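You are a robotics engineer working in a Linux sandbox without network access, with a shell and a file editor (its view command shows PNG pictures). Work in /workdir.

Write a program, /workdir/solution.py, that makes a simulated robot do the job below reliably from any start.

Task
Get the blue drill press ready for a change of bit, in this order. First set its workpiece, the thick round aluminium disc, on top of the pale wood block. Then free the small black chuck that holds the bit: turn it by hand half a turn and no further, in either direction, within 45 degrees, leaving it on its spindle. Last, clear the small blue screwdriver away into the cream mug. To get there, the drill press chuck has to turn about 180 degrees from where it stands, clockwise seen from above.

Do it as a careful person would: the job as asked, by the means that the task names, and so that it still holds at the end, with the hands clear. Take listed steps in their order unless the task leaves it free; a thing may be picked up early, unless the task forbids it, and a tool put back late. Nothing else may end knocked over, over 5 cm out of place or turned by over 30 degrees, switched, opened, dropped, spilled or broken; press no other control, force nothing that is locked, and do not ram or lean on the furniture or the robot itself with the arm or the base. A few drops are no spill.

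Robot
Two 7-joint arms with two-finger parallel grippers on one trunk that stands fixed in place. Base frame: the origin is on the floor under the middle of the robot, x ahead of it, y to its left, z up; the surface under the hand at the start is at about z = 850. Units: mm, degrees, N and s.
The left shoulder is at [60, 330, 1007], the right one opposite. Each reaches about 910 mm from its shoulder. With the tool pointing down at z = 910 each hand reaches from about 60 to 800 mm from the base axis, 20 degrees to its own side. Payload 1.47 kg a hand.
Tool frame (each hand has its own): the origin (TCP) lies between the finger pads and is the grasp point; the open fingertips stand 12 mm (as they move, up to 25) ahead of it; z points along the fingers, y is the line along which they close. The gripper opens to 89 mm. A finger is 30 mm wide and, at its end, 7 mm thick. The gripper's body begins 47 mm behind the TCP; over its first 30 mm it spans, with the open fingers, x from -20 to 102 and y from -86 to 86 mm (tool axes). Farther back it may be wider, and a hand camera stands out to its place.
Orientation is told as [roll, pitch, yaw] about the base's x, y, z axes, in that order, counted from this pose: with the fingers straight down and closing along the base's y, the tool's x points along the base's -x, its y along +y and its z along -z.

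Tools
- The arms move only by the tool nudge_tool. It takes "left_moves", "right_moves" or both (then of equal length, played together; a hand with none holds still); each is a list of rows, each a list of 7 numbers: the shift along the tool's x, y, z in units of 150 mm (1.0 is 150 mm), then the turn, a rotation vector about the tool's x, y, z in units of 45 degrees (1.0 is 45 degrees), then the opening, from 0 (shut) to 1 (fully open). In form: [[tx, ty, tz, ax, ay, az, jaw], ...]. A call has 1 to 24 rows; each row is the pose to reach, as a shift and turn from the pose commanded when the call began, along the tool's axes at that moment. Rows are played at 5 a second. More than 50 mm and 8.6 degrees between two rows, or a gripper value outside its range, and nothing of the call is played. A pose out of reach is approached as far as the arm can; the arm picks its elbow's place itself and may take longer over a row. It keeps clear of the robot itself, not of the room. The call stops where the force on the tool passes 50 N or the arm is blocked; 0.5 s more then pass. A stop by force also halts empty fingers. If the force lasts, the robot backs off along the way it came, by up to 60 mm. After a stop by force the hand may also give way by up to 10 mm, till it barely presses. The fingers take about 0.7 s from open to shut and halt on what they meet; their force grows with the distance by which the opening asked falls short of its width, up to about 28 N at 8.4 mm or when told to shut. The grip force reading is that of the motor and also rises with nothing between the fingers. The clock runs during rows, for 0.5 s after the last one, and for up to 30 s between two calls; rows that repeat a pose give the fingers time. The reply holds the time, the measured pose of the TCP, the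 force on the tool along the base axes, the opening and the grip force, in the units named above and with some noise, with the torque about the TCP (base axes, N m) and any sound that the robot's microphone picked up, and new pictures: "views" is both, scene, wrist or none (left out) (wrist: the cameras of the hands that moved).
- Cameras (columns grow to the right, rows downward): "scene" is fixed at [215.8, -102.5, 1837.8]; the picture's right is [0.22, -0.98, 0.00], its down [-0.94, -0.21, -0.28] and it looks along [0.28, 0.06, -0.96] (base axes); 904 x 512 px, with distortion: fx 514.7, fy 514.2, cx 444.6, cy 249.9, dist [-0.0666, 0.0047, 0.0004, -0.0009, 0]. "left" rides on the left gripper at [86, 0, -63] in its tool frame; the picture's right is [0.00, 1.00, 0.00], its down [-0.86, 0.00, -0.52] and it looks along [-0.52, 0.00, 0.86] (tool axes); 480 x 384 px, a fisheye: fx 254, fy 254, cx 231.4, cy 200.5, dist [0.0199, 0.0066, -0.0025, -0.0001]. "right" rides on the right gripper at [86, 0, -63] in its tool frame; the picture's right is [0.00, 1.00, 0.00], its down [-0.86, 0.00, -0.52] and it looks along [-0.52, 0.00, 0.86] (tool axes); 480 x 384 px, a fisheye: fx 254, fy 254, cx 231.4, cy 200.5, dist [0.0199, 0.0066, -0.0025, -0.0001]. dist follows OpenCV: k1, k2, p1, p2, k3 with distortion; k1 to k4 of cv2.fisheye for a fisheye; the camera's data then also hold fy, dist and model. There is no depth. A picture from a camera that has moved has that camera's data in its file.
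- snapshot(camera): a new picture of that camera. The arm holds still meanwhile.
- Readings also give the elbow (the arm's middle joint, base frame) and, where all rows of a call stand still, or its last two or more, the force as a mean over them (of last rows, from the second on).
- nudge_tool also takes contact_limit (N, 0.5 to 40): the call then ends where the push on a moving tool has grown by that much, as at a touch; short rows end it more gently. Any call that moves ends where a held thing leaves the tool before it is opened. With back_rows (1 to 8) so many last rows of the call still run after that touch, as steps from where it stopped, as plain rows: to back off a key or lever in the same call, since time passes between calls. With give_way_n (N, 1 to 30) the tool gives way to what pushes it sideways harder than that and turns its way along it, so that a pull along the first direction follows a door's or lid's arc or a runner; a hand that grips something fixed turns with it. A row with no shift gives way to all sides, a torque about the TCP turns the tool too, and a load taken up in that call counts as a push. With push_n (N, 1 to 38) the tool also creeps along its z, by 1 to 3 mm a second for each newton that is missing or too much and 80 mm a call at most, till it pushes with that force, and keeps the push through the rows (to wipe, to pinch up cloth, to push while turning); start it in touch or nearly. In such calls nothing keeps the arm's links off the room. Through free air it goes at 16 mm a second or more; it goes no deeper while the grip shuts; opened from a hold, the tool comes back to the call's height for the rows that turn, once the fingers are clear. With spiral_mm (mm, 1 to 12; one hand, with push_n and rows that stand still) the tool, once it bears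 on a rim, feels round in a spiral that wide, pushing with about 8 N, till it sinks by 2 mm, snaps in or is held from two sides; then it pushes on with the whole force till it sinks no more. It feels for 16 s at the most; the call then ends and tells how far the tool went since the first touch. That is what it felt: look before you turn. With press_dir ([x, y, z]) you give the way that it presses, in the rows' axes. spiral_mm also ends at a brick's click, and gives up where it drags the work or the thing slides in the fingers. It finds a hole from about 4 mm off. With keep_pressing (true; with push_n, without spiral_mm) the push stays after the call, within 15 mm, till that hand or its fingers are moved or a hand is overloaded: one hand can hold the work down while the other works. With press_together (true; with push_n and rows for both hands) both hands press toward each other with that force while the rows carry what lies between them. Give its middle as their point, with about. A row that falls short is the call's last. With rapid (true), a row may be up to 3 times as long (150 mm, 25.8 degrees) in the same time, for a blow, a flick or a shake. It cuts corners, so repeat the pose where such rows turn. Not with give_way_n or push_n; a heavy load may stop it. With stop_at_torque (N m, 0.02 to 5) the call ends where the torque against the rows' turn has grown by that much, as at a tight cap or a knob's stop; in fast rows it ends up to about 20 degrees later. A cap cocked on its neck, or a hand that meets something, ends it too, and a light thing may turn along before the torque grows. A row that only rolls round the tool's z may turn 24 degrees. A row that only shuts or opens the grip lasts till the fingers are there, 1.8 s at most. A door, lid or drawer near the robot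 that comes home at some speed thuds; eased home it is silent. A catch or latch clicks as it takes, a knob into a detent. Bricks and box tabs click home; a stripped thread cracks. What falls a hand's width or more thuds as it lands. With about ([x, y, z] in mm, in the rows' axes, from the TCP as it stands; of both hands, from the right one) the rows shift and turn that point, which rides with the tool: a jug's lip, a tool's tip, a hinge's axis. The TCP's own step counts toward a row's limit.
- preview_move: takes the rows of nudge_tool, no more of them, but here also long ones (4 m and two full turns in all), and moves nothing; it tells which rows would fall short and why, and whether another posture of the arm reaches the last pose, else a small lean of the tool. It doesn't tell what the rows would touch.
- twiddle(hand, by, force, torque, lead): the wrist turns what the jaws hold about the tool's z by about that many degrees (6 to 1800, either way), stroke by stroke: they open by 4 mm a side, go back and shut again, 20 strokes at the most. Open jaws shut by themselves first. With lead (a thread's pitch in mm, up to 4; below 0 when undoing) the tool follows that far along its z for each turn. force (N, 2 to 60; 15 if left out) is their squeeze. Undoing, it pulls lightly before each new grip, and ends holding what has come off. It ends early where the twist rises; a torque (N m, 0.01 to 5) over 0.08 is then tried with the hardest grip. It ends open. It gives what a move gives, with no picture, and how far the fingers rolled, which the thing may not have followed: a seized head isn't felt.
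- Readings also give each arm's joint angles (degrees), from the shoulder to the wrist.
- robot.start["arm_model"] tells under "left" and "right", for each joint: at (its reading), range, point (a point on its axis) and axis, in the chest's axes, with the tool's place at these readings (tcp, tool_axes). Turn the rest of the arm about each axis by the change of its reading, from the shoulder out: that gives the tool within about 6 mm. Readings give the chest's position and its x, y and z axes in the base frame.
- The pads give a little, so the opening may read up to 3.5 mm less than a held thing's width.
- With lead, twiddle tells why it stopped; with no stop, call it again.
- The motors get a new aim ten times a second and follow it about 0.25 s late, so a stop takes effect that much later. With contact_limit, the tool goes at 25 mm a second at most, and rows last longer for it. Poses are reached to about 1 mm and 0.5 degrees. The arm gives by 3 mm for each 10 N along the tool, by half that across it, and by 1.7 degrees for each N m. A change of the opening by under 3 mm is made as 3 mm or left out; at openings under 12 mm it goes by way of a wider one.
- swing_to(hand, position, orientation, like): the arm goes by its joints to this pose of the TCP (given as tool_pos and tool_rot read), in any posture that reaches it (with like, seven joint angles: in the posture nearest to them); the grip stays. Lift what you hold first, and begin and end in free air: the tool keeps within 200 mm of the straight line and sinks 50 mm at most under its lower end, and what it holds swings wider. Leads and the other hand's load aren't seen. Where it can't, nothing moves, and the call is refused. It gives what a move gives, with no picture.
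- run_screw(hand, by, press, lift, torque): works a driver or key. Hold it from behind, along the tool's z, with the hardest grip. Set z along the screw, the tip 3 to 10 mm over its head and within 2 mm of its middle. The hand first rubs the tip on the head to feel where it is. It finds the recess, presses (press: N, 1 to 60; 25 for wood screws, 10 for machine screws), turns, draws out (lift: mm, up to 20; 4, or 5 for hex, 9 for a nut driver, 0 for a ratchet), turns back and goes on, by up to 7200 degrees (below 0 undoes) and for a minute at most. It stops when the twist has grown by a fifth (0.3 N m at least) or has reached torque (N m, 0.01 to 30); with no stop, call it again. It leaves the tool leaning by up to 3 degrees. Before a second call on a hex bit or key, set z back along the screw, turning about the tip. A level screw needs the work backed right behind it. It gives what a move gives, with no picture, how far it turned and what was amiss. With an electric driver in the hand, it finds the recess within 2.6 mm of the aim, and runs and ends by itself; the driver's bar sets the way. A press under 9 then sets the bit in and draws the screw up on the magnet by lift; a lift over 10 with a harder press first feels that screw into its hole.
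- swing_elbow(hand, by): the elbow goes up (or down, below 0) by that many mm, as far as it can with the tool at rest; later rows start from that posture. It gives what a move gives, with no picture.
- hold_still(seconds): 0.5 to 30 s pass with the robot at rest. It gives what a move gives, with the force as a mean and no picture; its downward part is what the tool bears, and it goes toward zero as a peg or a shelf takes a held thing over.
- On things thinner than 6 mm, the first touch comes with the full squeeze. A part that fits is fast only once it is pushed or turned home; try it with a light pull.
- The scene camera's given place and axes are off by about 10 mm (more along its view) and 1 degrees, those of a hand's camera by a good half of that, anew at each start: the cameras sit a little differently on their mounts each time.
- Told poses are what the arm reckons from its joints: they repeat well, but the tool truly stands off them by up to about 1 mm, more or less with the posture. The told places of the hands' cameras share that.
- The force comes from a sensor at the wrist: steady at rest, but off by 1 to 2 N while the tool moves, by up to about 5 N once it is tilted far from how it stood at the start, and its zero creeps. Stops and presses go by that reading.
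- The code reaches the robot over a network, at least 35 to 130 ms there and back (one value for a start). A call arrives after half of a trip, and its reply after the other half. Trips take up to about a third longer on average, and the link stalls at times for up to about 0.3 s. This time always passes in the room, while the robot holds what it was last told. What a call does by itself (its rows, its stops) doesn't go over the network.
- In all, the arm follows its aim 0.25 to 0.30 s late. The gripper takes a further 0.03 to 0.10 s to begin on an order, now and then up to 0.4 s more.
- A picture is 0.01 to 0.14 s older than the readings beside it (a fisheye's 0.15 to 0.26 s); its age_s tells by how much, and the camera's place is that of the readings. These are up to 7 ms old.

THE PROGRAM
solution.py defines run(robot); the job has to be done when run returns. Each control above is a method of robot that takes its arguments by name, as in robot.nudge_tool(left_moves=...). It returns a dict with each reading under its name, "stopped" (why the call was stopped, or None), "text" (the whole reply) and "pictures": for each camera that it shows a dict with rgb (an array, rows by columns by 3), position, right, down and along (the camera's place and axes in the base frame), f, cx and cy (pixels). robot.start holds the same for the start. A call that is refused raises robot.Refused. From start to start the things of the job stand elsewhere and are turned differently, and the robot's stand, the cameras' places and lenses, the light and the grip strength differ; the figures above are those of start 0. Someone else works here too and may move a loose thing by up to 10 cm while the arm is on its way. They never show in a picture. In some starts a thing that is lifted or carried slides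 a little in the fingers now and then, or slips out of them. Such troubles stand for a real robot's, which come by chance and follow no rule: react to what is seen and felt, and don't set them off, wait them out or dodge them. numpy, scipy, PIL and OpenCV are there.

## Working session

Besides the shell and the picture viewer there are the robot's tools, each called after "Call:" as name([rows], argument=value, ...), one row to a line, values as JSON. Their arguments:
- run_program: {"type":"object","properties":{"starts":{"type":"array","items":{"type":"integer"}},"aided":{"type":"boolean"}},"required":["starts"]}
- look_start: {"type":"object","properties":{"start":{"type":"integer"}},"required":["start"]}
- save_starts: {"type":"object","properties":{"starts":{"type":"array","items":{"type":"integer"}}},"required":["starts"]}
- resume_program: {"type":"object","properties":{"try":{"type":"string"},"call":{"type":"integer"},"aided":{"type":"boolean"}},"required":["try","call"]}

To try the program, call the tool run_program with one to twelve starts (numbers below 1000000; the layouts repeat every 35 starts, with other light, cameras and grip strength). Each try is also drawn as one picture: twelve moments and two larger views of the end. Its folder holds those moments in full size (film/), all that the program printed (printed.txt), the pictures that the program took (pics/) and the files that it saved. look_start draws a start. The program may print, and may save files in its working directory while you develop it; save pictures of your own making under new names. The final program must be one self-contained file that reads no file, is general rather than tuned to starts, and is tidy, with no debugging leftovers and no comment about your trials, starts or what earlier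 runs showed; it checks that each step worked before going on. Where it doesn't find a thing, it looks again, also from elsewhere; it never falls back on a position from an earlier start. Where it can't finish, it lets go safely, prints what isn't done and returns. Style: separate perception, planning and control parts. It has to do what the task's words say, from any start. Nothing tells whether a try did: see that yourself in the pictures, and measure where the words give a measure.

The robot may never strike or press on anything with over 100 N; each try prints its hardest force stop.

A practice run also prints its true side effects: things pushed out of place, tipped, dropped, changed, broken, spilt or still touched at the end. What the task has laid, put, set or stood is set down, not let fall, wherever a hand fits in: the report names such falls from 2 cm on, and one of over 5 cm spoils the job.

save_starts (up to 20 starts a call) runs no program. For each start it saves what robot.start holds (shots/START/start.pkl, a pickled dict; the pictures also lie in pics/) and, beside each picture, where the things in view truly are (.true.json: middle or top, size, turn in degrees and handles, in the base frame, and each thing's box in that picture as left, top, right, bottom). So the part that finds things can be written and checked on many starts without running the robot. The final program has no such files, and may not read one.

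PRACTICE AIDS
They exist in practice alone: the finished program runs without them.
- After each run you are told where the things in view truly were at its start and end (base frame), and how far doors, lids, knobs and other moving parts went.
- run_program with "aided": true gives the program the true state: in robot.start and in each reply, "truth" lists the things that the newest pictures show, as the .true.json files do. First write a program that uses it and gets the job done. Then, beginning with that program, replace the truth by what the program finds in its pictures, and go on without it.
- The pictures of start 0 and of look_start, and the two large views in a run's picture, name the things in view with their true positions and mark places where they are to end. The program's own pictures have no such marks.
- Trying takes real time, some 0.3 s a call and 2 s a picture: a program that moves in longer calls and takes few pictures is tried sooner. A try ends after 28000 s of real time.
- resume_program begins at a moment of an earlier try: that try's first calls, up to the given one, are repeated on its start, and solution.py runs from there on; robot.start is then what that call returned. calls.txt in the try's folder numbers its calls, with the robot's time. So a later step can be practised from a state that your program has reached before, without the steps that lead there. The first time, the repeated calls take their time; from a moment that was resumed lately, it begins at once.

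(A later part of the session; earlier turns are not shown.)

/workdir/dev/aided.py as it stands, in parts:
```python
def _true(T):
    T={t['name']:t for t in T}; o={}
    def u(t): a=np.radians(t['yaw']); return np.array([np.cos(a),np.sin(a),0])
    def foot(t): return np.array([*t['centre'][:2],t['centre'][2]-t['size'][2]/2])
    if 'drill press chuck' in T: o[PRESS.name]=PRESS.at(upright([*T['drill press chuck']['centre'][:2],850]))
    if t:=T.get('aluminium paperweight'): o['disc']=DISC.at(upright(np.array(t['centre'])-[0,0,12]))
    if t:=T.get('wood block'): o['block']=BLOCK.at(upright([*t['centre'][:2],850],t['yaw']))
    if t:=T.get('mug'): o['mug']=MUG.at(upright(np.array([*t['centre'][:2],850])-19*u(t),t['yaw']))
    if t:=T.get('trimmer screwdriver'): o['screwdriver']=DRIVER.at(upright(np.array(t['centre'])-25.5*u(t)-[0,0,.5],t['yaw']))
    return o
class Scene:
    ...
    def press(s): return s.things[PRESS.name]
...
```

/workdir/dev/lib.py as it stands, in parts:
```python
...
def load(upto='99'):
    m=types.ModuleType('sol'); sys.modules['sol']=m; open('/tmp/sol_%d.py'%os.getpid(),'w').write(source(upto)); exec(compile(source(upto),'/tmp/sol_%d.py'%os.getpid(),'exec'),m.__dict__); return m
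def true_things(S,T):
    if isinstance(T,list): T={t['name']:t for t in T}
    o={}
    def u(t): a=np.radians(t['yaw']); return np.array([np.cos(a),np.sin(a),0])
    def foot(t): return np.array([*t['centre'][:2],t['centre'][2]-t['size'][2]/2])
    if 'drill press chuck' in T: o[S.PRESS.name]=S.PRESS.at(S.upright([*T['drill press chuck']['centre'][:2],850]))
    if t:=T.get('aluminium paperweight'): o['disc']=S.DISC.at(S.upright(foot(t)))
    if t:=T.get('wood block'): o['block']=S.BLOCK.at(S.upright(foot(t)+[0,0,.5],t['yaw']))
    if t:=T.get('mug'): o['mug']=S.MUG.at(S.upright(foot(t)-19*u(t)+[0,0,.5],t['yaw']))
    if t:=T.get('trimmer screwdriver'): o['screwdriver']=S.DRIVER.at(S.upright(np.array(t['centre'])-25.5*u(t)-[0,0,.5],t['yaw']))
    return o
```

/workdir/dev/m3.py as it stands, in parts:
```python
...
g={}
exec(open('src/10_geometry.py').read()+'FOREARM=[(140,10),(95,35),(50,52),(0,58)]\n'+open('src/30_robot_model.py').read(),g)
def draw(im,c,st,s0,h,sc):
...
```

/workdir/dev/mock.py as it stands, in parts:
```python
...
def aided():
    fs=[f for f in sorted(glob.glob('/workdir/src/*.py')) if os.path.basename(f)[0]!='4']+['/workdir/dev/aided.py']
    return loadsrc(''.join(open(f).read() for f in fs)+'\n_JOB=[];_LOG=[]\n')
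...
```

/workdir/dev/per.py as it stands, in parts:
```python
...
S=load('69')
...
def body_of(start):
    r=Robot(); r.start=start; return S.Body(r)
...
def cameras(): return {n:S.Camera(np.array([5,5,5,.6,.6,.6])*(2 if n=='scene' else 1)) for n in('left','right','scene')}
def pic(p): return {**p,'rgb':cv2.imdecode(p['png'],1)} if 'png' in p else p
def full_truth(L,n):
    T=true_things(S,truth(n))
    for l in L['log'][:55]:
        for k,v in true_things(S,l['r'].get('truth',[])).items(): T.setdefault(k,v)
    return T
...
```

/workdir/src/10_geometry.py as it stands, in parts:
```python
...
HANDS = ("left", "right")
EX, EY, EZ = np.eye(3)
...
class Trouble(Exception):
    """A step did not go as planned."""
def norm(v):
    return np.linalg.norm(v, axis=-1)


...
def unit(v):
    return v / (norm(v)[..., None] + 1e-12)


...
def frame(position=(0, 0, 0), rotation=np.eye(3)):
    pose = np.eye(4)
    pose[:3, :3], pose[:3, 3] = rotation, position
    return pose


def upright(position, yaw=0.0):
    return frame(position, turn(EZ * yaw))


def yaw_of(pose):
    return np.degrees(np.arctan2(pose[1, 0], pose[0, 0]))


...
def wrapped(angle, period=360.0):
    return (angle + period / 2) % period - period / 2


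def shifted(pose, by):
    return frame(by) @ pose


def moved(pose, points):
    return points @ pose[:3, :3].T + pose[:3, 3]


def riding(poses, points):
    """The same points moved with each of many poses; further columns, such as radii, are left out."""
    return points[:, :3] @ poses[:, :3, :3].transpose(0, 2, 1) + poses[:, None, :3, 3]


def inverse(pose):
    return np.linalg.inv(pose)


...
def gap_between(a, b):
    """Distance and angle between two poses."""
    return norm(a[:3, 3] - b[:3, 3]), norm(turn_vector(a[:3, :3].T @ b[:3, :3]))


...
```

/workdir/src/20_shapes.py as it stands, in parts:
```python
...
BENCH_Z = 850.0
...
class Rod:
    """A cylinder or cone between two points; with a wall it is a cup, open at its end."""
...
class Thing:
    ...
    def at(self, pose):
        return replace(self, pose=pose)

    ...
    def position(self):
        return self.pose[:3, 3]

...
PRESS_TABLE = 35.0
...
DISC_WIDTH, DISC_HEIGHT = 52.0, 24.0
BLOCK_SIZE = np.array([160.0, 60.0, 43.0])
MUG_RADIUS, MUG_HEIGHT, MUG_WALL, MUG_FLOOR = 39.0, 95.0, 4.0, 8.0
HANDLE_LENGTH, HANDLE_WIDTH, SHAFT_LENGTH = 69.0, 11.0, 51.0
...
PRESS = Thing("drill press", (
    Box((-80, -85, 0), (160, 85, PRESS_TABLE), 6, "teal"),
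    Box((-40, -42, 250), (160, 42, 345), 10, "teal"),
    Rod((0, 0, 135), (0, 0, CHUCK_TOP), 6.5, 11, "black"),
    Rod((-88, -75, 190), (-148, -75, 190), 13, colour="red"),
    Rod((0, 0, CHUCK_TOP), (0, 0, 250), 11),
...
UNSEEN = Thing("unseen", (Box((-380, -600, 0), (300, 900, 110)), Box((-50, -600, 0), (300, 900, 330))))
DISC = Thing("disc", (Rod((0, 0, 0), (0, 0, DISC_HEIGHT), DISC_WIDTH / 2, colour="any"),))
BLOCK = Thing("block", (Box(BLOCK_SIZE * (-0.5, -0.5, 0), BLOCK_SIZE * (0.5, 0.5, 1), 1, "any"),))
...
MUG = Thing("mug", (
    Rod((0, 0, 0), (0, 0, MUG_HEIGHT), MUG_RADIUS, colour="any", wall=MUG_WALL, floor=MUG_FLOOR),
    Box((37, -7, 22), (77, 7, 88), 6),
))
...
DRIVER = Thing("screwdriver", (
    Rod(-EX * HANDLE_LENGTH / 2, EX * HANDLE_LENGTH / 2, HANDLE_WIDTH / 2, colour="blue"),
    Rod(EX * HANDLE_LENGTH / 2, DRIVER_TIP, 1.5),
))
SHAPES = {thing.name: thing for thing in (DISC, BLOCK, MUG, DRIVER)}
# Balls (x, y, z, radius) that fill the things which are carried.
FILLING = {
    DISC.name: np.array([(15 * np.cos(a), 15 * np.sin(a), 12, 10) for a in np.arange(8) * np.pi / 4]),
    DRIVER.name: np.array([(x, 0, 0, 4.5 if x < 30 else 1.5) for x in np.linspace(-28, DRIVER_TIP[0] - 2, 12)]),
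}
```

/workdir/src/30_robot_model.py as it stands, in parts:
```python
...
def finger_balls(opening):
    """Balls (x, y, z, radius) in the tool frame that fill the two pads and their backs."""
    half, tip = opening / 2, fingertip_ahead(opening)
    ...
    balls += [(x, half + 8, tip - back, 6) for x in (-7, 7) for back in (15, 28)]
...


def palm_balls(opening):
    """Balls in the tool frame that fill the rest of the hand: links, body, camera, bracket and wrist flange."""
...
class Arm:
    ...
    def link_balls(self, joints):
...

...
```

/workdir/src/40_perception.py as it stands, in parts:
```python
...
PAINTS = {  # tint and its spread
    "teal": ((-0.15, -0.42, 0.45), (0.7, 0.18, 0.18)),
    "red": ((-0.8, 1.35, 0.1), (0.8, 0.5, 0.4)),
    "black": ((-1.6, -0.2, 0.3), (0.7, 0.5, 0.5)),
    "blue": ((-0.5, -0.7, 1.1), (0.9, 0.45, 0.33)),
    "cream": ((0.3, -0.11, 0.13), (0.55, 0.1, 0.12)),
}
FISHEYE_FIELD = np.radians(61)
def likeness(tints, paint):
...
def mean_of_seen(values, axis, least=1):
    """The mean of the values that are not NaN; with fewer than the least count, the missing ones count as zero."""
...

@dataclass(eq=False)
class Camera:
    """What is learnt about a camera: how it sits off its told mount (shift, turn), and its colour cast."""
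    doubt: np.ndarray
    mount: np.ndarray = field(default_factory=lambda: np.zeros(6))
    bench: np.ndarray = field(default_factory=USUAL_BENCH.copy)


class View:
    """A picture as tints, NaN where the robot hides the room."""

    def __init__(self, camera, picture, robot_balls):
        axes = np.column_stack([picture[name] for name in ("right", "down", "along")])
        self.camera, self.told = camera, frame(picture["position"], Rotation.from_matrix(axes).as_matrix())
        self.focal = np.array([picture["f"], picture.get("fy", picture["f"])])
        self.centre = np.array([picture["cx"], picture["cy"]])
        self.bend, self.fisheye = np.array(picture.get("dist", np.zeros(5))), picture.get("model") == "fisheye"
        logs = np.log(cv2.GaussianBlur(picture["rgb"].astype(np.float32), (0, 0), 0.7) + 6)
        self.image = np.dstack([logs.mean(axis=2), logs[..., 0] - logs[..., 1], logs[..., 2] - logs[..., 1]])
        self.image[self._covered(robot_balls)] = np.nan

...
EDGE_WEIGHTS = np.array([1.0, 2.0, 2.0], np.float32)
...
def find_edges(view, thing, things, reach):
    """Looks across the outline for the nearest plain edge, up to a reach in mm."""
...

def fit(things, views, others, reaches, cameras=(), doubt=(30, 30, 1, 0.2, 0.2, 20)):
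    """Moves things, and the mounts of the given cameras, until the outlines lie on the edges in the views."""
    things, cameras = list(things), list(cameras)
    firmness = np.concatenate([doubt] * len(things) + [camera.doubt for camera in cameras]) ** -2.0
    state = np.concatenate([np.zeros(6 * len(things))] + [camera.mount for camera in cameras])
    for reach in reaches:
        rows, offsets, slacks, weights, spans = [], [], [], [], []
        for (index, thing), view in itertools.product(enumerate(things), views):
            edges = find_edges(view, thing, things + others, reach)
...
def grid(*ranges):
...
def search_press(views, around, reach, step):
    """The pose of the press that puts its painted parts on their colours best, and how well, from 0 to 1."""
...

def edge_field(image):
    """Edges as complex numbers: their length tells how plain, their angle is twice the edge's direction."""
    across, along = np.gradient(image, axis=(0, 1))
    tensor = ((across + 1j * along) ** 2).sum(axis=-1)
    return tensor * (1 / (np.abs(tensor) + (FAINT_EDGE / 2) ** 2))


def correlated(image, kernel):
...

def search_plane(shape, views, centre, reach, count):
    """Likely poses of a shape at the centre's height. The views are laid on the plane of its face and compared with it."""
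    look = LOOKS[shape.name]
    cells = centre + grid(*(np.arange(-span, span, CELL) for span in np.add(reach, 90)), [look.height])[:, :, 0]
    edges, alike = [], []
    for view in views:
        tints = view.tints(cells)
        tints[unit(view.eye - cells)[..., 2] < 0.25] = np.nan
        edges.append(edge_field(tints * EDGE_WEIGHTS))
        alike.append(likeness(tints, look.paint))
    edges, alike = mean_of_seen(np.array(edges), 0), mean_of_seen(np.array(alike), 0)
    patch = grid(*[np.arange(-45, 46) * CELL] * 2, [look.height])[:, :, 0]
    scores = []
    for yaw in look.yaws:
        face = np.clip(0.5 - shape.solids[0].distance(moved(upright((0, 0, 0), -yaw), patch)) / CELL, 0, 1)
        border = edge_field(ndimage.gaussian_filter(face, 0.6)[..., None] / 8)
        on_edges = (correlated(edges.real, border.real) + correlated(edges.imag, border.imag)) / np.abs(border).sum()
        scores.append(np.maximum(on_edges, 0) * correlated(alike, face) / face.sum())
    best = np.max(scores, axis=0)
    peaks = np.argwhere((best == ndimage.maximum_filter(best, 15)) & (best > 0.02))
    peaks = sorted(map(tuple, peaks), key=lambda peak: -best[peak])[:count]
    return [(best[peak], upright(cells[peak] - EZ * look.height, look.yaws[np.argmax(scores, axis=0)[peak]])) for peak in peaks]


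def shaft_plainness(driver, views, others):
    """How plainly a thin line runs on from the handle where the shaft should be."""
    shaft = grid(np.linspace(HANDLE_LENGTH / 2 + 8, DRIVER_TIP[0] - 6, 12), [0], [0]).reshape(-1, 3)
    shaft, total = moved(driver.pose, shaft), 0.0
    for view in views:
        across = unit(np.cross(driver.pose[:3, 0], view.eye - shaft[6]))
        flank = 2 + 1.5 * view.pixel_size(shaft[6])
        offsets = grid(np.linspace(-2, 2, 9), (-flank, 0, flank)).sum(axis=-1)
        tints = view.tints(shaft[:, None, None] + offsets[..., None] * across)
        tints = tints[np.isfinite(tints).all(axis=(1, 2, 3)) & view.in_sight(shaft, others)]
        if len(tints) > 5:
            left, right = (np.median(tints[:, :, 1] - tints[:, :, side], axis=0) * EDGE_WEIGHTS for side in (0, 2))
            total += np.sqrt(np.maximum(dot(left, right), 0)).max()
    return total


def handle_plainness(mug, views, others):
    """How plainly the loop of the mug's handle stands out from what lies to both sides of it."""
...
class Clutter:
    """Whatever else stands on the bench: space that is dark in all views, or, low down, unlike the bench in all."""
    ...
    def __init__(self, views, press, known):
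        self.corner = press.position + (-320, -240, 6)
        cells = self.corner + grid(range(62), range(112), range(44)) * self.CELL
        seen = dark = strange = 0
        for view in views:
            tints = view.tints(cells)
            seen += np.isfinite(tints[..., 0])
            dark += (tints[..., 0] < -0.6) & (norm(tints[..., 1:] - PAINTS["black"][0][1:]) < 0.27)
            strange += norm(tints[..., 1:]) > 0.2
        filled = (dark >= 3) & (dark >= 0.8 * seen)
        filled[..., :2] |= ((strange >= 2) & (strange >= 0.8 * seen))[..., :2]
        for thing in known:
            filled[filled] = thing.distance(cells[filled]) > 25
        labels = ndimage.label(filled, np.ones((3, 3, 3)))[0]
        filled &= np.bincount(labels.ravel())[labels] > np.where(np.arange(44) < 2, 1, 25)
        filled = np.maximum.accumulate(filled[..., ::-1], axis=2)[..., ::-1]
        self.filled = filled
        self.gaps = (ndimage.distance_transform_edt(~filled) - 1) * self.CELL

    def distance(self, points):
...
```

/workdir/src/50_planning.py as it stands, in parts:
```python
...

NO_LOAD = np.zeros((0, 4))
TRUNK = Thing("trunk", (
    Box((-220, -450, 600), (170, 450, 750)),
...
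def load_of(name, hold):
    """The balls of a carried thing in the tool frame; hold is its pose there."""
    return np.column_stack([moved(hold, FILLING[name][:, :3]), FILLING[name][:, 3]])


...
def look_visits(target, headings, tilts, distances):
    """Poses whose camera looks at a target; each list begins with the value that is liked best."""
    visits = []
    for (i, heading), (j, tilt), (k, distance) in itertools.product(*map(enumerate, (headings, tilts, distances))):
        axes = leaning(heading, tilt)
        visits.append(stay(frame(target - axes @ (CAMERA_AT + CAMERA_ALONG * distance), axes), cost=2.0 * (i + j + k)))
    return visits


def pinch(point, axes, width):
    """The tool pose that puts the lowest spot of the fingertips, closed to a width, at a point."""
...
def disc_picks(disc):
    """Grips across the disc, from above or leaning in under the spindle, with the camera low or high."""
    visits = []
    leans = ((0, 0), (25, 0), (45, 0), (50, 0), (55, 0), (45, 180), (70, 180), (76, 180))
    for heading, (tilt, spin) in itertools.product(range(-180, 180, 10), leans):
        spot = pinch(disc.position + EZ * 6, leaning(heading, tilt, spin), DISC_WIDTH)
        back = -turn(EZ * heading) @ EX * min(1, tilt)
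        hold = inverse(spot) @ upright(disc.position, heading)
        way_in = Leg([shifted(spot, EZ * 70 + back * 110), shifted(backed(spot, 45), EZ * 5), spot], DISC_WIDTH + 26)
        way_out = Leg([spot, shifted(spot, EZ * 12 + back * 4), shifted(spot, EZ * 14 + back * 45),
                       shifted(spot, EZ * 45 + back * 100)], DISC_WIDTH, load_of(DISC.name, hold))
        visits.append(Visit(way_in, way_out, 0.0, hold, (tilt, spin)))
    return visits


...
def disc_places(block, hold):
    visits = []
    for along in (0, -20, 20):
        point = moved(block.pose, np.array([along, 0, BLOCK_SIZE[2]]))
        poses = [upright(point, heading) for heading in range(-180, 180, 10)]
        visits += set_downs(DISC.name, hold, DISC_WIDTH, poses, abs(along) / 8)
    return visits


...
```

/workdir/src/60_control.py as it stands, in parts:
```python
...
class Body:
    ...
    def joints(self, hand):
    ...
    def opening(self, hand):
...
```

View /workdir/out/a.png

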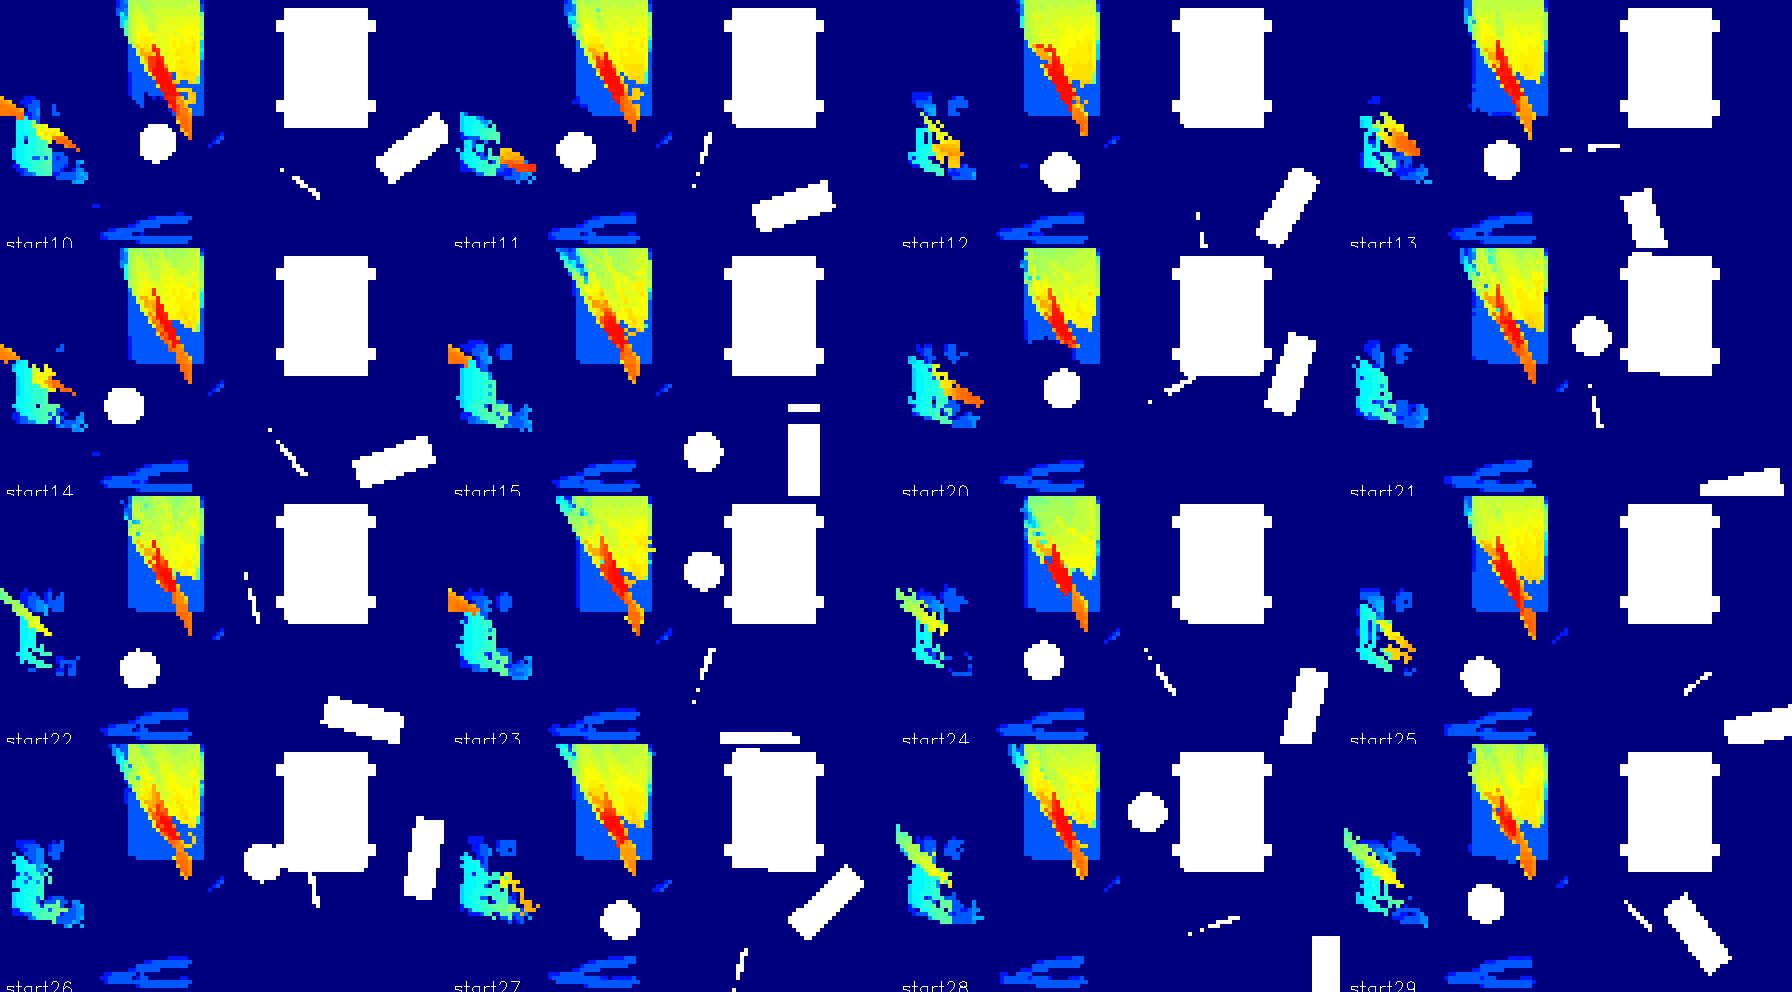

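```bash
cd /workdir && python3 - <<'E'
p='src/20_shapes.py'; s=open(p).read()
s=s.replace('''DISC = Thing("disc", (Rod((0, 0, 0), (0, 0, DISC_HEIGHT), DISC_WIDTH / 2, colour="any"),))''','''DISC = Thing("disc", (Rod(-EZ * DISC_HEIGHT / 2, EZ * DISC_HEIGHT / 2, DISC_WIDTH / 2, colour="any"),))''')
s=s.replace("(15 * np.cos(a), 15 * np.sin(a), 12, 10)","(15 * np.cos(a), 15 * np.sin(a), 0, 10)")
open(p,'w').write(s)
p='src/50_planning.py'; s=open(p).read()
s=s.replace("pinch(disc.position + EZ * 6, leaning","pinch(disc.position - EZ * 6, leaning")
s=s.replace("np.array([along, 0, BLOCK_SIZE[2]]))","np.array([along, 0, BLOCK_SIZE[2] + DISC_HEIGHT / 2]))")
s=s.replace('''shifted(spot, EZ * 45 + back * 100)], DISC_WIDTH''','''shifted(spot, EZ * lift + back * 100)], DISC_WIDTH''')
s=s.replace('''    visits = []
    leans = ((0, 0), (25, 0), (45, 0)''','''    visits, lift = [], np.clip(BENCH_Z + 70 - disc.position[2], 22, 45)
    leans = ((0, 0), (25, 0), (45, 0)''')
open(p,'w').write(s)
p='dev/lib.py'; s=open(p).read()
s=s.replace("o['disc']=S.DISC.at(S.upright(foot(t)))","o['disc']=S.DISC.at(S.upright(t['centre']))")
open(p,'w').write(s)
p='dev/aided.py'; s=open(p).read()
s=s.replace("np.array(t['centre'])-[0,0,12]","np.array(t['centre'])")
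open(p,'w').write(s)

p='src/40_perception.py'; s=open(p).read()
a=s.index('@dataclass\nclass Look'); b=s.index('def edge_field')
s=s[:a]+'''@dataclass
class Rest:
    """A way in which a loose thing lies on a level support, and the face by which it shows from above."""
    shape: Thing
    pose: np.ndarray
    face_height: float
    paint: tuple
    yaws: range = range(1)


RESTS = (
    Rest(BLOCK, frame(), BLOCK_SIZE[2] - 1, PAINTS["pale wood"], range(0, 180, 5)),
    Rest(MUG, frame(), MUG_HEIGHT - 1, PAINTS["cream"]),
    Rest(DISC, frame(EZ * DISC_HEIGHT / 2), DISC_HEIGHT - 1, PAINTS["aluminium"]),
    Rest(DRIVER, frame(EZ * HANDLE_WIDTH / 2), HANDLE_WIDTH / 2, PAINTS["blue"], range(0, 180, 10)),
)
CELL = 2.0


'''+s[b:]
a=s.index('def search_plane'); b=s.index('def shaft_plainness')
s=s[:a]+'''def search_plane(rest, views, centre, reach):
    """Likely places of a thing that rests at the centre's height, with scores, the best first.

    The views are laid on the plane of its face and compared with the face's edges and paint."""
    cells = centre + grid(*(np.arange(-span, span, CELL) for span in reach), [rest.face_height])[:, :, 0]
    edges, alike = [], []
    for view in views:
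        tints = view.tints(cells)
        tints[unit(view.eye - cells)[..., 2] < 0.25] = np.nan
        edges.append(edge_field(tints * EDGE_WEIGHTS))
        alike.append(likeness(tints, rest.paint))
    edges, alike = mean_of_seen(np.array(edges), 0), mean_of_seen(np.array(alike), 0)
    patch = grid(*[np.arange(-45, 46) * CELL] * 2, [rest.face_height])[:, :, 0]
    scores = []
    for yaw in rest.yaws:
        local = moved(inverse(upright((0, 0, 0), yaw) @ rest.pose), patch)
        face = np.clip(0.5 - rest.shape.solids[0].distance(local) / CELL, 0, 1)
        border = edge_field(ndimage.gaussian_filter(face, 0.6)[..., None] / 8)
        on_edges = (correlated(edges.real, border.real) + correlated(edges.imag, border.imag)) / np.abs(border).sum()
        scores.append(np.maximum(on_edges, 0) * correlated(alike, face) / face.sum())
    best, yaws = np.max(scores, axis=0), np.array(rest.yaws)[np.argmax(scores, axis=0)]
    peaks = (best == ndimage.maximum_filter(best, 15)) & (best > 0.1)
    found = [(score, rest.shape.at(upright(cell - EZ * rest.face_height, yaw) @ rest.pose))
             for score, cell, yaw in zip(best[peaks], cells[peaks], yaws[peaks])]
    return sorted(found, key=lambda pair: -pair[0])


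'''+s[b:]
s=s.replace('''    "cream": ((0.3, -0.11, 0.13), (0.55, 0.1, 0.12)),
''','''    "cream": ((0.35, -0.11, 0.14), (0.55, 0.12, 0.14)),
    "pale wood": ((0.25, -0.04, -0.02), (0.45, 0.12, 0.12)),
    "aluminium": ((0.05, -0.08, 0.22), (0.6, 0.13, 0.13)),
''')
s=s.replace("        self.filled = filled\n","")
s=s.replace("doubt=(30, 30, 1, 0.2, 0.2, 20)):","doubt=(10, 10, 0.05, 0.01, 0.01, 10)):")
s+='''

# ---- Keeping track ----

@dataclass
class Sighting:
    """A thing as fitted to some views: the length of its outline in sight, in points, and the share found there."""
    thing: Thing
    points: int
    match: float

    @property
    def in_view(self):
        return self.points >= 16

    @property
    def sure(self):
        return self.in_view and self.match > 0.6


def sighting(guess, views, others, reaches=(8, 4, 2, 2)):
    thing, = fit([guess], views, others, reaches, doubt=(10, 10, 0.3, 0.01, 0.01, 10))
    matches = np.concatenate([find_edges(view, thing, [thing] + others, 2).matches for view in views])
    level = shifted(thing.pose, EZ * (guess.position[2] - thing.position[2]))
    return Sighting(thing.at(level), len(matches), mean_of_seen(matches, 0))


class Scene:
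    """Where the things are, as the cameras tell."""

    def __init__(self, body):
        self.body = body
        self.cameras = {name: Camera(np.repeat((5, 0.6), 3) * (2 if name == "scene" else 1)) for name in (*HANDS, "scene")}
        self.press, self.clutter = None, None
        self.things, self.lost = {}, set(SHAPES)

    def view(self, camera, picture=None, load=NO_LOAD):
        picture = picture or self.body.picture(camera)
        balls = [load + (0, 0, 0, 5)]
        for hand, arm in self.body.arms.items():
            centres, radii = arm.link_balls(self.body.joints(hand))
            own = np.concatenate([finger_balls(self.body.opening(hand)), palm_balls(self.body.opening(hand))])
            balls += [np.column_stack([centres[0], radii + 10]), moved_balls(self.body.pose(hand), own) + (0, 0, 0, 4)]
        return View(self.cameras[camera], picture, np.concatenate(balls))

    def spot_press(self, views):
        """Finds the press roughly, by its colours."""
        score, pose = search_press(views, np.array([750, 0, BENCH_Z]), (300, 450), 15)
        self.press = PRESS.at(pose) if score > 0.5 else None

    def take_stock(self, views):
        """Measures the cameras and all things together in views from several sides."""
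        bench = moved(self.press.pose, grid(range(-300, -100, 15), range(-200, 400, 15), [0]).reshape(-1, 3))
        for camera in self.cameras.values():
            tints = np.concatenate([view.tints(bench) for view in views if view.camera is camera])
            if np.isfinite(tints[:, 0]).sum() > 100:
                camera.bench = camera.bench + np.nanmedian(tints, axis=0)
        pose = search_press([view for view in views if view.fisheye], self.press.position, (48, 48), 6)[1]
        self.press, = fit([PRESS.at(pose)], views, [], (35, 25, 15, 8, 5, 3), self.cameras.values())
        self.things, self.lost = {}, set(SHAPES)
        self.follow(views)
        self.press, *things = fit([self.press, *self.things.values()], views, [], (6, 3, 3), self.cameras.values())
        self.things = {thing.name: thing for thing in things}
        if not sighting(self.press, views, things, ()).sure:
            raise Trouble("the drill press does not show clearly")
        self.clutter = Clutter(views, self.press, [self.press, *things])

    def others(self, name):
        return [self.press] + [thing for thing in self.things.values() if thing.name != name]

    def follow(self, views, names=tuple(SHAPES), closely=None):
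        """Checks things against new views and searches for those that aren't where they were.

        Changes within the error of a distant view are taken over only for the thing that is watched closely."""
        for name in sorted(names, key=[rest.shape.name for rest in RESTS].index):
            known = self.things.get(name)
            there = known and sighting(known, views, self.others(name))
            seen = there if there and there.sure else self._search(name, views)
            if seen:
                self.lost.discard(name)
                if seen is not there or name == closely or gap_between(seen.thing.pose, known.pose)[0] > 4:
                    self.things[name] = self._turned_right(seen.thing, views, None if seen is not there else known)
            elif there and there.in_view:
                self.lost.add(name)

    def _search(self, name, views):
        """Searches round the place where the thing was, or else the whole bench, on all that may bear it."""
        known, candidates = self.things.get(name), []
        centre, reach = (known.position, (200, 200)) if known else (self.press.position + (-110, 120, 0), (320, 470))
        supports = [(self.press, PRESS_TABLE), (self.things.get(BLOCK.name), BLOCK_SIZE[2])]
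        supports = [(thing, height) for thing, height in supports if thing and thing.name != name]
        for rest, level in itertools.product(RESTS, [0] + [height for _, height in supports]):
            if rest.shape.name == name:
                for score, guess in search_plane(rest, views, np.array([*centre[:2], BENCH_Z + level]), reach):
                    under = np.array([[*guess.position[:2], BENCH_Z + 15]])
                    if level == max([0] + [height for thing, height in supports if thing.distance(under)[0] < 0]):
                        candidates.append((score, guess))
        candidates.sort(key=lambda pair: -pair[0])
        rated = [(score, sighting(guess, views, self.others(name))) for score, guess in candidates[:4]]
        self.debug = [(round(score, 2), seen.points, round(float(seen.match), 2), seen.thing.position.round()) for score, seen in rated]
        return max((seen for score, seen in rated if seen.sure and score > 0.2), key=lambda seen: seen.match, default=None)

    def _turned_right(self, thing, views, known):
        """Settles what the outline leaves open: which way the screwdriver points, and where the mug's handle is."""
        others = self.others(thing.name)
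        if thing.name == DRIVER.name:
            ways = [thing, thing.at(thing.pose @ upright((0, 0, 0), 180))]
            ahead, behind = (shaft_plainness(way, views, others) for way in ways)
            return ways[int(behind > (2 * ahead + 0.15 if known else ahead))]
        if thing.name == MUG.name and not known:
            others.append(replace(thing, solids=thing.solids[:1]))
            return max((thing.at(upright(thing.position, yaw)) for yaw in range(0, 360, 8)),
                       key=lambda mug: handle_plainness(mug, views, others))
        return thing

    def driver_in_mug(self, views):
        """How well the views show the blue handle where it would be with the tip in the mug, from 0 to 1."""
        mug = self.things[MUG.name]
        spots = grid(*[np.arange(-32, 33, 4)] * 2, [0]).reshape(-1, 3)
        spots = mug.position + spots[norm(spots) < 33]
        tips, mouths = spots[::3, None] + EZ * MUG_FLOOR, spots[None] + EZ * MUG_HEIGHT
        handles = tips[:, :, None] + unit(mouths - tips)[:, :, None] * (SHAFT_LENGTH + np.linspace(35, 64, 6))[:, None]
        alike = np.concatenate([likeness(view.tints(handles), PAINTS["blue"]) for view in views], axis=-1)
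        return mean_of_seen(alike, -1, 5).max()
'''
open(p,'w').write(s)

p='src/10_geometry.py'; s=open(p).read()
s=s.replace('''def riding(poses''','''def moved_balls(pose, balls):
    return np.column_stack([moved(pose, balls[:, :3]), balls[:, 3]])


def riding(poses''')
open(p,'w').write(s)
p='src/50_planning.py'; s=open(p).read()
s=s.replace("NO_LOAD = np.zeros((0, 4))\n","")
s=s.replace("np.column_stack([moved(hold, FILLING[name][:, :3]), FILLING[name][:, 3]])","moved_balls(hold, FILLING[name])")
open(p,'w').write(s)
p='src/20_shapes.py'; s=open(p).read()
s=s.replace("FILLING = {","NO_LOAD = np.zeros((0, 4))\nFILLING = {")
open(p,'w').write(s)
E
cat > dev/t5.py <<'E'
from per import *
def surveyed(r):
    L=pickle.load(open(r+'/log.pkl','rb')); st=L['start']; b=body_of(st); sc=S.Scene(b)
    sc.spot_press([sc.view(c,p) for c,p in st['pictures'].items()]); V=[]
    for i,l in enumerate(L['log']):
        if 'survey' in l['stack'] and l['pics']:
            b.readings.update(l['r']); V+=[sc.view(c,pic(p)) for c,p in l['pics'].items()]
    sc.take_stock(V); return L,b,sc,V
def looks(L,b,sc):
    V=[]
    for i,l in enumerate(L['log']):
        if l['pics'] and 'survey' not in l['stack']:
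            b.readings.update(l['r']); held=l['held']; load=S.NO_LOAD
            if held:
                hold=held[2]@S.frame((0,0,12 if held[1]=='disc' and 'lost' not in l else 0)); load=S.moved_balls(b.pose(held[0])@hold,S.FILLING[held[1]])
            V+=[sc.view(c,pic(p),load) for c,p in l['pics'].items()]
            if 'scene' in l['pics']:
                yield i+1,l,V,held; V=[]
if __name__=='__main__':
  for r in sys.argv[1:]:
    t=time.time(); L,b,sc,V=surveyed(r); T=full_truth(L,int(r.split('start')[1])); out=[]; worst={}; stowed=False; inmug=[]
    e={k:np.linalg.norm(v.position-T[k].position) for k,v in {**sc.things,'drill press':sc.press}.items()}
    if sc.lost or max(e.values())>4: out.append(f'survey {sc.lost} {e}')
    for i,l,V,held in looks(L,b,sc):
        st=l['stack']; step=[s for s in st if s in('move_disc','turn_chuck','stow_driver','finish')][0]; T.update(true_things(S,l['r']['truth']))
        tgt={('move_disc',False):'disc',('move_disc',True):'block',('stow_driver',False):'screwdriver',('stow_driver',True):'mug'}.get((step,bool(held)))
        if held: sc.things.pop(held[1],None)
        if st[3]=='stow_driver' or step=='finish': stowed=True; tgt='mug'
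        if st[3]=='move_disc': sc.things['disc']=S.DISC.at(S.shifted(T['disc'].pose,(2,-2,0)))
        names=[n for n in S.SHAPES if not(held and held[1]==n) and not(stowed and n=='screwdriver')]
        before=dict(sc.things); sc.debug=None; sc.follow(V,names,tgt)
        if stowed: inmug.append(round(float(sc.driver_in_mug(V)),2))
        elif step=='turn_chuck': inmug.append(-round(float(sc.driver_in_mug(V)),2))
        for n in names:
            if n not in sc.things or n in sc.lost:
                s=n in before and S.sighting(before[n],V,sc.others(n)); out.append(f"{i} {n}{'*' if n==tgt else ''} lost {s and (s.points,round(float(s.match),2))} moved {n in before and np.linalg.norm(before[n].position-T[n].position).round()} {sc.debug}"); continue
            e=np.linalg.norm(sc.things[n].position-T[n].position); a=abs(S.wrapped(S.yaw_of(sc.things[n].pose)-S.yaw_of(T[n].pose),{'disc':.001,'block':180}.get(n,360)))
            if n==tgt: worst[n]=max(worst.get(n,0),round(e,1))
            if e>(4 if n==tgt else 6) or a>(15 if n=='mug' else 4): out.append(f"{i} {n}{'*' if n==tgt else ''} err {sc.things[n].position-T[n].position} {a:.0f}")
    print(r[5:],*worst.values(),inmug,f"{time.time()-t:.0f}s",*out,sep=' | ',flush=True)
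E
export OMP_NUM_THREADS=1; (python3 dev/t5.py runs/010_start* runs/011_start1[0-5] > out/a1.txt 2>&1 & python3 dev/t5.py runs/011_start1[6-9] runs/011_start[89] runs/012_start* > out/a2.txt 2>&1; wait); cat out/a1.txt out/a2.txt | sed 's/np.float[0-9]*//g; s/array//g' | cut -c1-700
```

```text
010_start1 | 527.9 | 0.6 | 3.2 | 2.9 | [-0.01, -0.01, 0.97] | 10s | survey set() {'block': (0.6359402261065408), 'mug': (1.2180778462112214), 'disc': (528.6986657165224), 'screwdriver': (1.015262415457245), 'drill press': (0.5630590373718932)} | 59 disc* err [-49.4 524.4 -35. ] 0 | 63 disc* err [-19.5 525.4 -35. ] 0 | 68 disc* err [-19.5 525.4 -35. ] 0 | 72 disc* err [-20.  525.3 -35. ] 0
010_start2 | 1.5 | 1.5 | 1.9 | 2.4 | [-0.01, -0.01, 0.98] | 12s
010_start3 | 1.9 | 1.0 | 0.2 | 2.5 | [-0.01, -0.01, 0.96] | 12s | 121 block err [ 1.6  7.1 -0. ] 0 | 121 screwdriver* lost (77, 0.57) moved 0.0 [((0.49), 76, 0.59, ([ 498., -135.,  856.]))]
010_start4 | 525.9 | 5.6 | 4.5 | [-0.01, -0.01, 0.96] | 16s | survey set() {'block': (0.7407768691732602), 'mug': (1.6316223669460421), 'disc': (526.4842706246111), 'screwdriver': (1.4318025826266063), 'drill press': (1.7627056994487174)} | 57 disc* err [-49.3 522.4 -35. ] 0 | 61 disc* err [-50.4 521.4 -35. ] 0 | 61 block err [-91.1  60.7   0. ] 7 | 68 block* lost (121, 0.49) moved 109.0 [((0.2), 138, 0.38, ([ 538., -108.,  850.])), ((0.2), 184, 0.33, ([ 570., -113.,  850.])), ((0.19), 179, 0.33, ([ 591., -104.,  850.])), ((0.18), 316, 0.8, ([ 552., -291.,  850.]))] | 75 block lost (107, 0.5) moved 109.0 [((0.21), 140, 0.37, ([ 535., -105.,  850.])), ((0.2), 176, 0.31, ([ 567., -110.,  850.]
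010_start5 | 528.3 | 2.0 | 2.2 | 1.0 | [-0.01, -0.01, 0.96] | 12s | survey set() {'block': (2.147755759705879), 'mug': (0.5367058665059695), 'disc': (529.2194292578563), 'screwdriver': (0.19154754401063667), 'drill press': (0.5831847608056604)} | 56 disc* err [-49.3 524.8 -35. ] 0 | 60 disc* err [-49.5 524.7 -35. ] 0
010_start6 | 530.5 | 1.3 | 0.6 | 1.7 | [-0.01, -0.01, 0.86] | 11s | survey set() {'block': (0.9671123881061559), 'mug': (0.4873692329678082), 'disc': (530.4617788577398), 'screwdriver': (0.9134440406497292), 'drill press': (0.49530819775233786)} | 53 disc* err [-46.5 527.3 -35. ] 0 | 57 disc* err [-46.5 527.3 -35. ] 0
010_start7 | 522.6 | 1.0 | 1.2 | 1.7 | [-0.01, -0.01, 0.84] | 12s | survey set() {'block': (0.3221896768957308), 'mug': (2.142638419398143), 'disc': (521.8366208318063), 'screwdriver': (0.8102296705802177), 'drill press': (0.30708776349883066)} | 52 disc* err [-50.8 518.9 -35. ] 0 | 56 disc* err [-50.8 518.9 -35. ] 0 | 117 disc lost (42, 0.49) moved 1.0 [((0.28), 39, 0.6, ([ 473., -471.,  862.])), ((0.25), 42, 0.49, ([ 352., -337.,  905.])), ((0.11), 36, 0.33, ([ 448., -284.,  862.]))] | 121 disc lost (39, 0.41) moved 1.0 [((0.29), 39, 0.57, ([ 473., -471.,  862.])), ((0.23), 39, 0.42, ([ 352., -337.,  905.])), ((0.12), 39, 0.46, ([ 451., -278.,  862.]))] | 121 block lost (92, 0.51) moved 1.
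010_start8 | 721.5 | 0.3 | 0.7 | 1.7 | [-0.02, -0.02, 0.88] | 12s | survey set() {'block': (1.5726868654129054), 'mug': (0.3840534905307556), 'disc': (526.3911841151628), 'screwdriver': (1.5347186571347171), 'drill press': (1.381909810389232)} | 57 disc* err [-51.1 522.4 -35. ] 0 | 61 disc* err [-51.  522.5 -35. ] 0 | 68 disc* err [184.  431.5   0. ] 0 | 73 disc* err [184.  431.5   0. ] 0 | 77 disc* err [184.2 431.7   0. ] 0 | 83 disc* err [237.  681.5   0. ] 0 | 88 disc* err [237.  681.5   0. ] 0 | 92 disc* err [179.  630.5   0. ] 0 | 97 disc* err [179.  630.5   0. ] 0 | 101 disc* err [179.1 630.6   0. ] 0
011_start10 | 527.8 | 1.7 | 3.4 | 2.2 | [-0.19, -0.2, 0.95, 1.0] | 13s | survey set() {'block': (0.2750072589948488), 'mug': (1.4212877583390577), 'disc': (528.308335428449), 'screwdriver': (1.4371846434695272), 'drill press': (0.769926770585211)} | 55 disc* err [-50.9 524.1 -35. ] 0 | 59 disc* err [-50.7 524.2 -35. ] 0 | 65 disc* err [-26.9 514.  -37. ] 0 | 70 disc* err [-32.7 495.1 -39. ] 0 | 74 disc* err [-32.8 495.2 -39. ] 0 | 78 disc* err [-32.7 495.2 -39. ] 0
011_start11 | 6.5 | 1.6 | 3.3 | 1.9 | [-0.01, -0.01, 0.96, 0.96] | 13s | 69 disc* err [ 5.3 -3.6 -0. ] 0 | 105 block err [-91.7 122.6   0. ] 18 | 136 block err [-91.7 122.6   0. ] 18 | 140 block err [-91.7 122.6   0. ] 18 | 149 block err [-91.7 122.6   0. ] 18 | 153 block err [-91.7 122.6   0. ] 18 | 157 block err [-91.7 122.6   0. ] 18 | 163 block err [-91.7 122.6   0. ] 18 | 169 block err [-91.7 122.6   0. ] 18
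011_start12 | 528.0 | 1.2 | 2.7 | 1.2 | [-0.01, -0.01, 0.94, 0.98] | 11s | survey set() {'block': (0.5801189106196271), 'mug': (1.1047601314763769), 'disc': (528.3135496079221), 'screwdriver': (0.7215531664792657), 'drill press': (0.7807453221429211)} | 55 disc* err [-51.  524.4 -35. ] 0 | 59 disc* err [-51.7 523.6 -35. ] 0
011_start13 | 525.1 | 2.6 | 0.9 | 1.7 | [-0.01, -0.01, 0.96, 0.97] | 9s | survey set() {'block': (0.3422652050987116), 'mug': (0.8607730600163888), 'disc': (527.1654056919263), 'screwdriver': (0.8435946082597422), 'drill press': (0.8720473347718005)} | 58 disc* err [-51.6 521.4 -35. ] 0 | 62 disc* err [-51.6 520.7 -35. ] 0 | 68 disc* err [-32.6 510.8 -37. ] 0 | 73 disc* err [-38.6 498.8 -38. ] 0 | 77 disc* err [-38.6 498.7 -38. ] 0
011_start14 | 1.9 | 3.5 | 2.5 | 2.3 | [-0.01, -0.01, 0.98, 0.96] | 12s
011_start15 | 527.0 | 3.0 | 1.6 | 3.1 | [-0.01, -0.01, 0.79, 0.89] | 13s | survey set() {'block': (1.2388752608282771), 'mug': (1.5771528129911585), 'disc': (529.4393496096453), 'screwdriver': (0.46574320415065223), 'drill press': (0.7271742438863565)} | 55 disc* err [-47.4 523.7 -35. ] 0 | 59 disc* err [-47.7 523.3 -35. ] 0 | 59 block err [-110.6  129.6    0. ] 89
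011_start16 | 528.4 | 2.1 | 2.6 | 2.1 | [-0.01, -0.01, 0.97, 0.98] | 13s | survey set() {'block': (1.1712435047574878), 'mug': (1.8910958574076027), 'disc': (528.4361473648855), 'screwdriver': (0.6522667027871688), 'drill press': (0.8710262350836896)} | 57 disc* err [-48.3 525.1 -35. ] 0 | 61 disc* err [-48.3 525.1 -35. ] 0
011_start17 | 528.8 | 2.9 | 2.8 | 2.0 | [-0.01, -0.01, 0.99, 0.85] | 12s | survey set() {'block': (1.002640210643772), 'mug': (2.276037843865163), 'disc': (529.0678480496803), 'screwdriver': (1.3106443527831853), 'drill press': (0.6481917679067517)} | 58 disc* err [-51.6 525.1 -35. ] 0 | 62 disc* err [-51.7 524.9 -35. ] 0
011_start18 | 528.7 | 1.1 | 2.9 | 2.6 | [-0.01, -0.01, 1.0, 0.99] | 10s | survey set() {'block': (3.4295336515713193), 'mug': (0.32690796021450896), 'disc': (529.2837949993832), 'screwdriver': (1.6329231920981462), 'drill press': (2.040914822014856)} | 54 disc* err [-48.  525.4 -35. ] 0 | 58 disc* err [-48.1 525.2 -35. ] 0
011_start19 | 2.7 | 3.2 | 2.8 | 3.8 | [-0.01, -0.01, 0.95, 0.98] | 12s
011_start8 | 526.0 | 0.5 | 0.6 | 2.1 | [-0.02, -0.02, 0.91, 0.92] | 10s | survey set() {'block': (1.540251196066526), 'mug': (0.3240148851384084), 'disc': (526.3471324354263), 'screwdriver': (1.6799447268891294), 'drill press': (1.423790577708862)} | 58 disc* err [-50.9 522.4 -35. ] 0 | 62 disc* err [-51.  522.3 -35. ] 0
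011_start9 | 530.5 | 2.4 | 2.3 | 2.9 | [-0.01, -0.01, 0.99, 0.95] | 9s | survey set() {'block': (2.403472813265499), 'mug': (1.4063953152222886), 'disc': (528.8415553585749), 'screwdriver': (1.7790370890248013), 'drill press': (1.4421940279994612)} | 58 disc* err [-48.2 525.1 -35. ] 0 | 62 disc* err [-78.6 523.4 -35. ] 0 | 72 disc* lost (65, 0.56) moved 530.0 [((0.33), 65, 0.56, ([590., 443., 862.])), ((0.19), 42, 0.61, ([439., 300., 862.])), ((0.18), 14, 0.63, ([476., 315., 862.])), ((0.16), 24, 0.65, ([487., 339., 862.]))] | 76 disc* err [-79.8 523.3 -35. ] 0
012_start20 | 1.7 | 2.0 | 3.5 | 10.1 | [-0.06, -0.05, 0.99, 0.92] | 14s | 55 mug err [ 5.3 -3.2  0. ] 4 | 59 mug err [ 5.3 -3.2  0. ] 4 | 66 mug err [ 5.3 -3.2  0. ] 4 | 66 screwdriver lost (64, 0.47) moved 1.0 [((0.38), 63, 0.46, ([695.,  52., 856.])), ((0.11), 40, 0.16, ([786., 221., 856.])), ((0.1), 53, 0.15, ([850., 221., 856.])), ((0.1), 47, 0.13, ([807., 221., 856.]))] | 70 mug err [ 5.3 -3.2  0. ] 4 | 70 screwdriver err [ 9.4 -0.8  0. ] 0 | 76 mug err [ 5.3 -3.2  0. ] 4 | 76 screwdriver lost (64, 0.4) moved 9.0 [((0.39), 65, 0.46, ([691.,  51., 856.])), ((0.13), 53, 0.11, ([820., 221., 856.])), ((0.12), 49, 0.13, ([786., 221., 856.]))] | 86 mug err [ 5.3 -3.2  0. ] 4 | 86 screwdriver 
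012_start21 | 528.7 | 3.2 | 2.9 | 3.4 | [-0.01, -0.01, 0.94, 0.98] | 14s | survey set() {'block': (3.3383907422045356), 'mug': (2.413635840753606), 'disc': (529.5368784037664), 'screwdriver': (1.3855899731308563), 'drill press': (1.4670425889850005)} | 57 disc* err [-47.6 525.3 -35. ] 0 | 61 disc* err [-47.7 525.4 -35. ] 0 | 67 disc* err [  3.3 506.2 -39. ] 0 | 72 disc* err [  3.4 506.4 -39. ] 0 | 76 disc* err [  3.6 506.4 -39. ] 0
012_start22 | 1.7 | 2.3 | 1.3 | 1.9 | [-0.01, -0.01, 0.91, 0.93] | 14s
012_start23 | 527.2 | 0.8 | 0.5 | 4.3 | [-0.01, -0.01, 0.94, 0.8] | 16s | survey set() {'block': (1.3237823634179076), 'mug': (1.6813145727333694), 'disc': (530.2689988022119), 'screwdriver': (0.5427543037072909), 'drill press': (1.4718993031436258)} | 54 disc* err [-51.3 523.5 -35. ] 0 | 58 disc* err [-52.1 520.6 -35. ] 0 | 64 disc* err [-18.3 507.5 -37. ] 0 | 69 disc* err [-18.3 507.6 -37. ] 0 | 73 disc* err [-18.3 507.5 -37. ] 0 | 144 mug* err [ 2.3 -3.6  0. ] 4 | 148 mug* err [ 2.3 -3.6  0. ] 4
012_start24 | 529.5 | 1.5 | 4.3 | 3.4 | [-0.01, -0.01, 0.95, 0.97] | 9s | survey set() {'block': (1.6377093063100074), 'mug': (1.9101365490709201), 'disc': (529.3626968234655), 'screwdriver': (2.2254868429911485), 'drill press': (1.1976518759769437)} | 54 disc* err [-50.8 525.9 -35. ] 0 | 58 disc* err [-50.8 525.9 -35. ] 0 | 129 screwdriver* err [-4.2  0.6 -0. ] 0
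012_start25 | 4.0 | 0.6 | 1.7 | 2.0 | [-0.01, -0.01, 0.99, 0.99] | 12s | 65 block lost (27, 0.54) moved 87.0 [] | 80 disc* lost (30, 0.36) moved 30.0 [((0.11), 8, 0.99, ([619., -29., 862.]))]
012_start26 | 528.9 | 1.5 | 0.9 | 3.5 | [-0.14, -0.11, 0.93, 0.96] | 11s | survey set() {'block': (0.6938696839953228), 'mug': (2.824327403603016), 'disc': (528.8752539261644), 'screwdriver': (0.5132788674651794), 'drill press': (0.419464252324277)} | 56 disc* err [-50.3 525.3 -35. ] 0 | 60 disc* err [-50.4 525.2 -35. ] 0
012_start27 | 2.8 | 2.3 | 2.9 | 2.6 | [-0.01, -0.01, 0.89, 0.96] | 14s | 62 disc* lost (155, 0.32) moved 30.0 [((0.11), 18, 0.25, ([485., -55., 856.]))] | 77 disc* lost (50, 0.15) moved 109.0 []
012_start28 | 528.6 | 2.7 | 1.7 | 2.7 | [-0.01, -0.01, 0.9, 0.93] | 12s | survey set() {'block': (2.07120845935184), 'mug': (0.2121573585856032), 'disc': (528.8119738751927), 'screwdriver': (0.8488470137231273), 'drill press': (1.0508660951905464)} | 55 disc* err [-47.6 525.3 -35. ] 0 | 59 disc* err [-47.6 525.3 -35. ] 0
012_start29 | 0.8 | 1.9 | 2.7 | 2.7 | [-0.01, -0.01, 0.94, 0.99] | 17s | 89 block err [-111.9 -104.9    0. ] 53 | 93 block err [ -47.  -154.6    0. ] 36 | 130 block err [ -47.  -154.6    0. ] 36 | 134 block err [ -47.  -154.6    0. ] 36 | 142 block err [ -47.  -154.6    0. ] 36 | 146 block err [ -81.8 -104.5    0. ] 54 | 158 block err [ -81.8 -104.5    0. ] 54 | 162 block err [ -81.8 -104.5    0. ] 54
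012_start30 | 528.0 | 0.6 | 2.3 | 1.8 | [-0.01, -0.01, 0.99, 0.95] | 10s | survey set() {'block': (1.0240043179518328), 'mug': (1.5432041246996306), 'disc': (527.6939694785474), 'screwdriver': (1.4938781446685263), 'drill press': (0.9986483965956399)} | 55 disc* err [-50.2 524.4 -35. ] 0 | 59 disc* err [-50.3 524.4 -35. ] 0
012_start31 | 528.0 | 2.6 | 1.4 | 1.7 | [-0.06, -0.05, 0.97, 0.99] | 13s | survey set() {'block': (1.0765992354748835), 'mug': (1.7703285909651691), 'disc': (528.1370188714702), 'screwdriver': (0.5884555374050711), 'drill press': (0.7394518060837066)} | 55 disc* err [-47.5 524.7 -35. ] 0 | 59 disc* err [-47.5 524.7 -35. ] 0 | 138 block err [-104.4  144.3    0. ] 29 | 142 block err [-104.4  144.3    0. ] 29 | 148 block lost (135, 0.6) moved 178.0 [((0.2), 44, 0.61, ([ 557., -352.,  862.]))]
```

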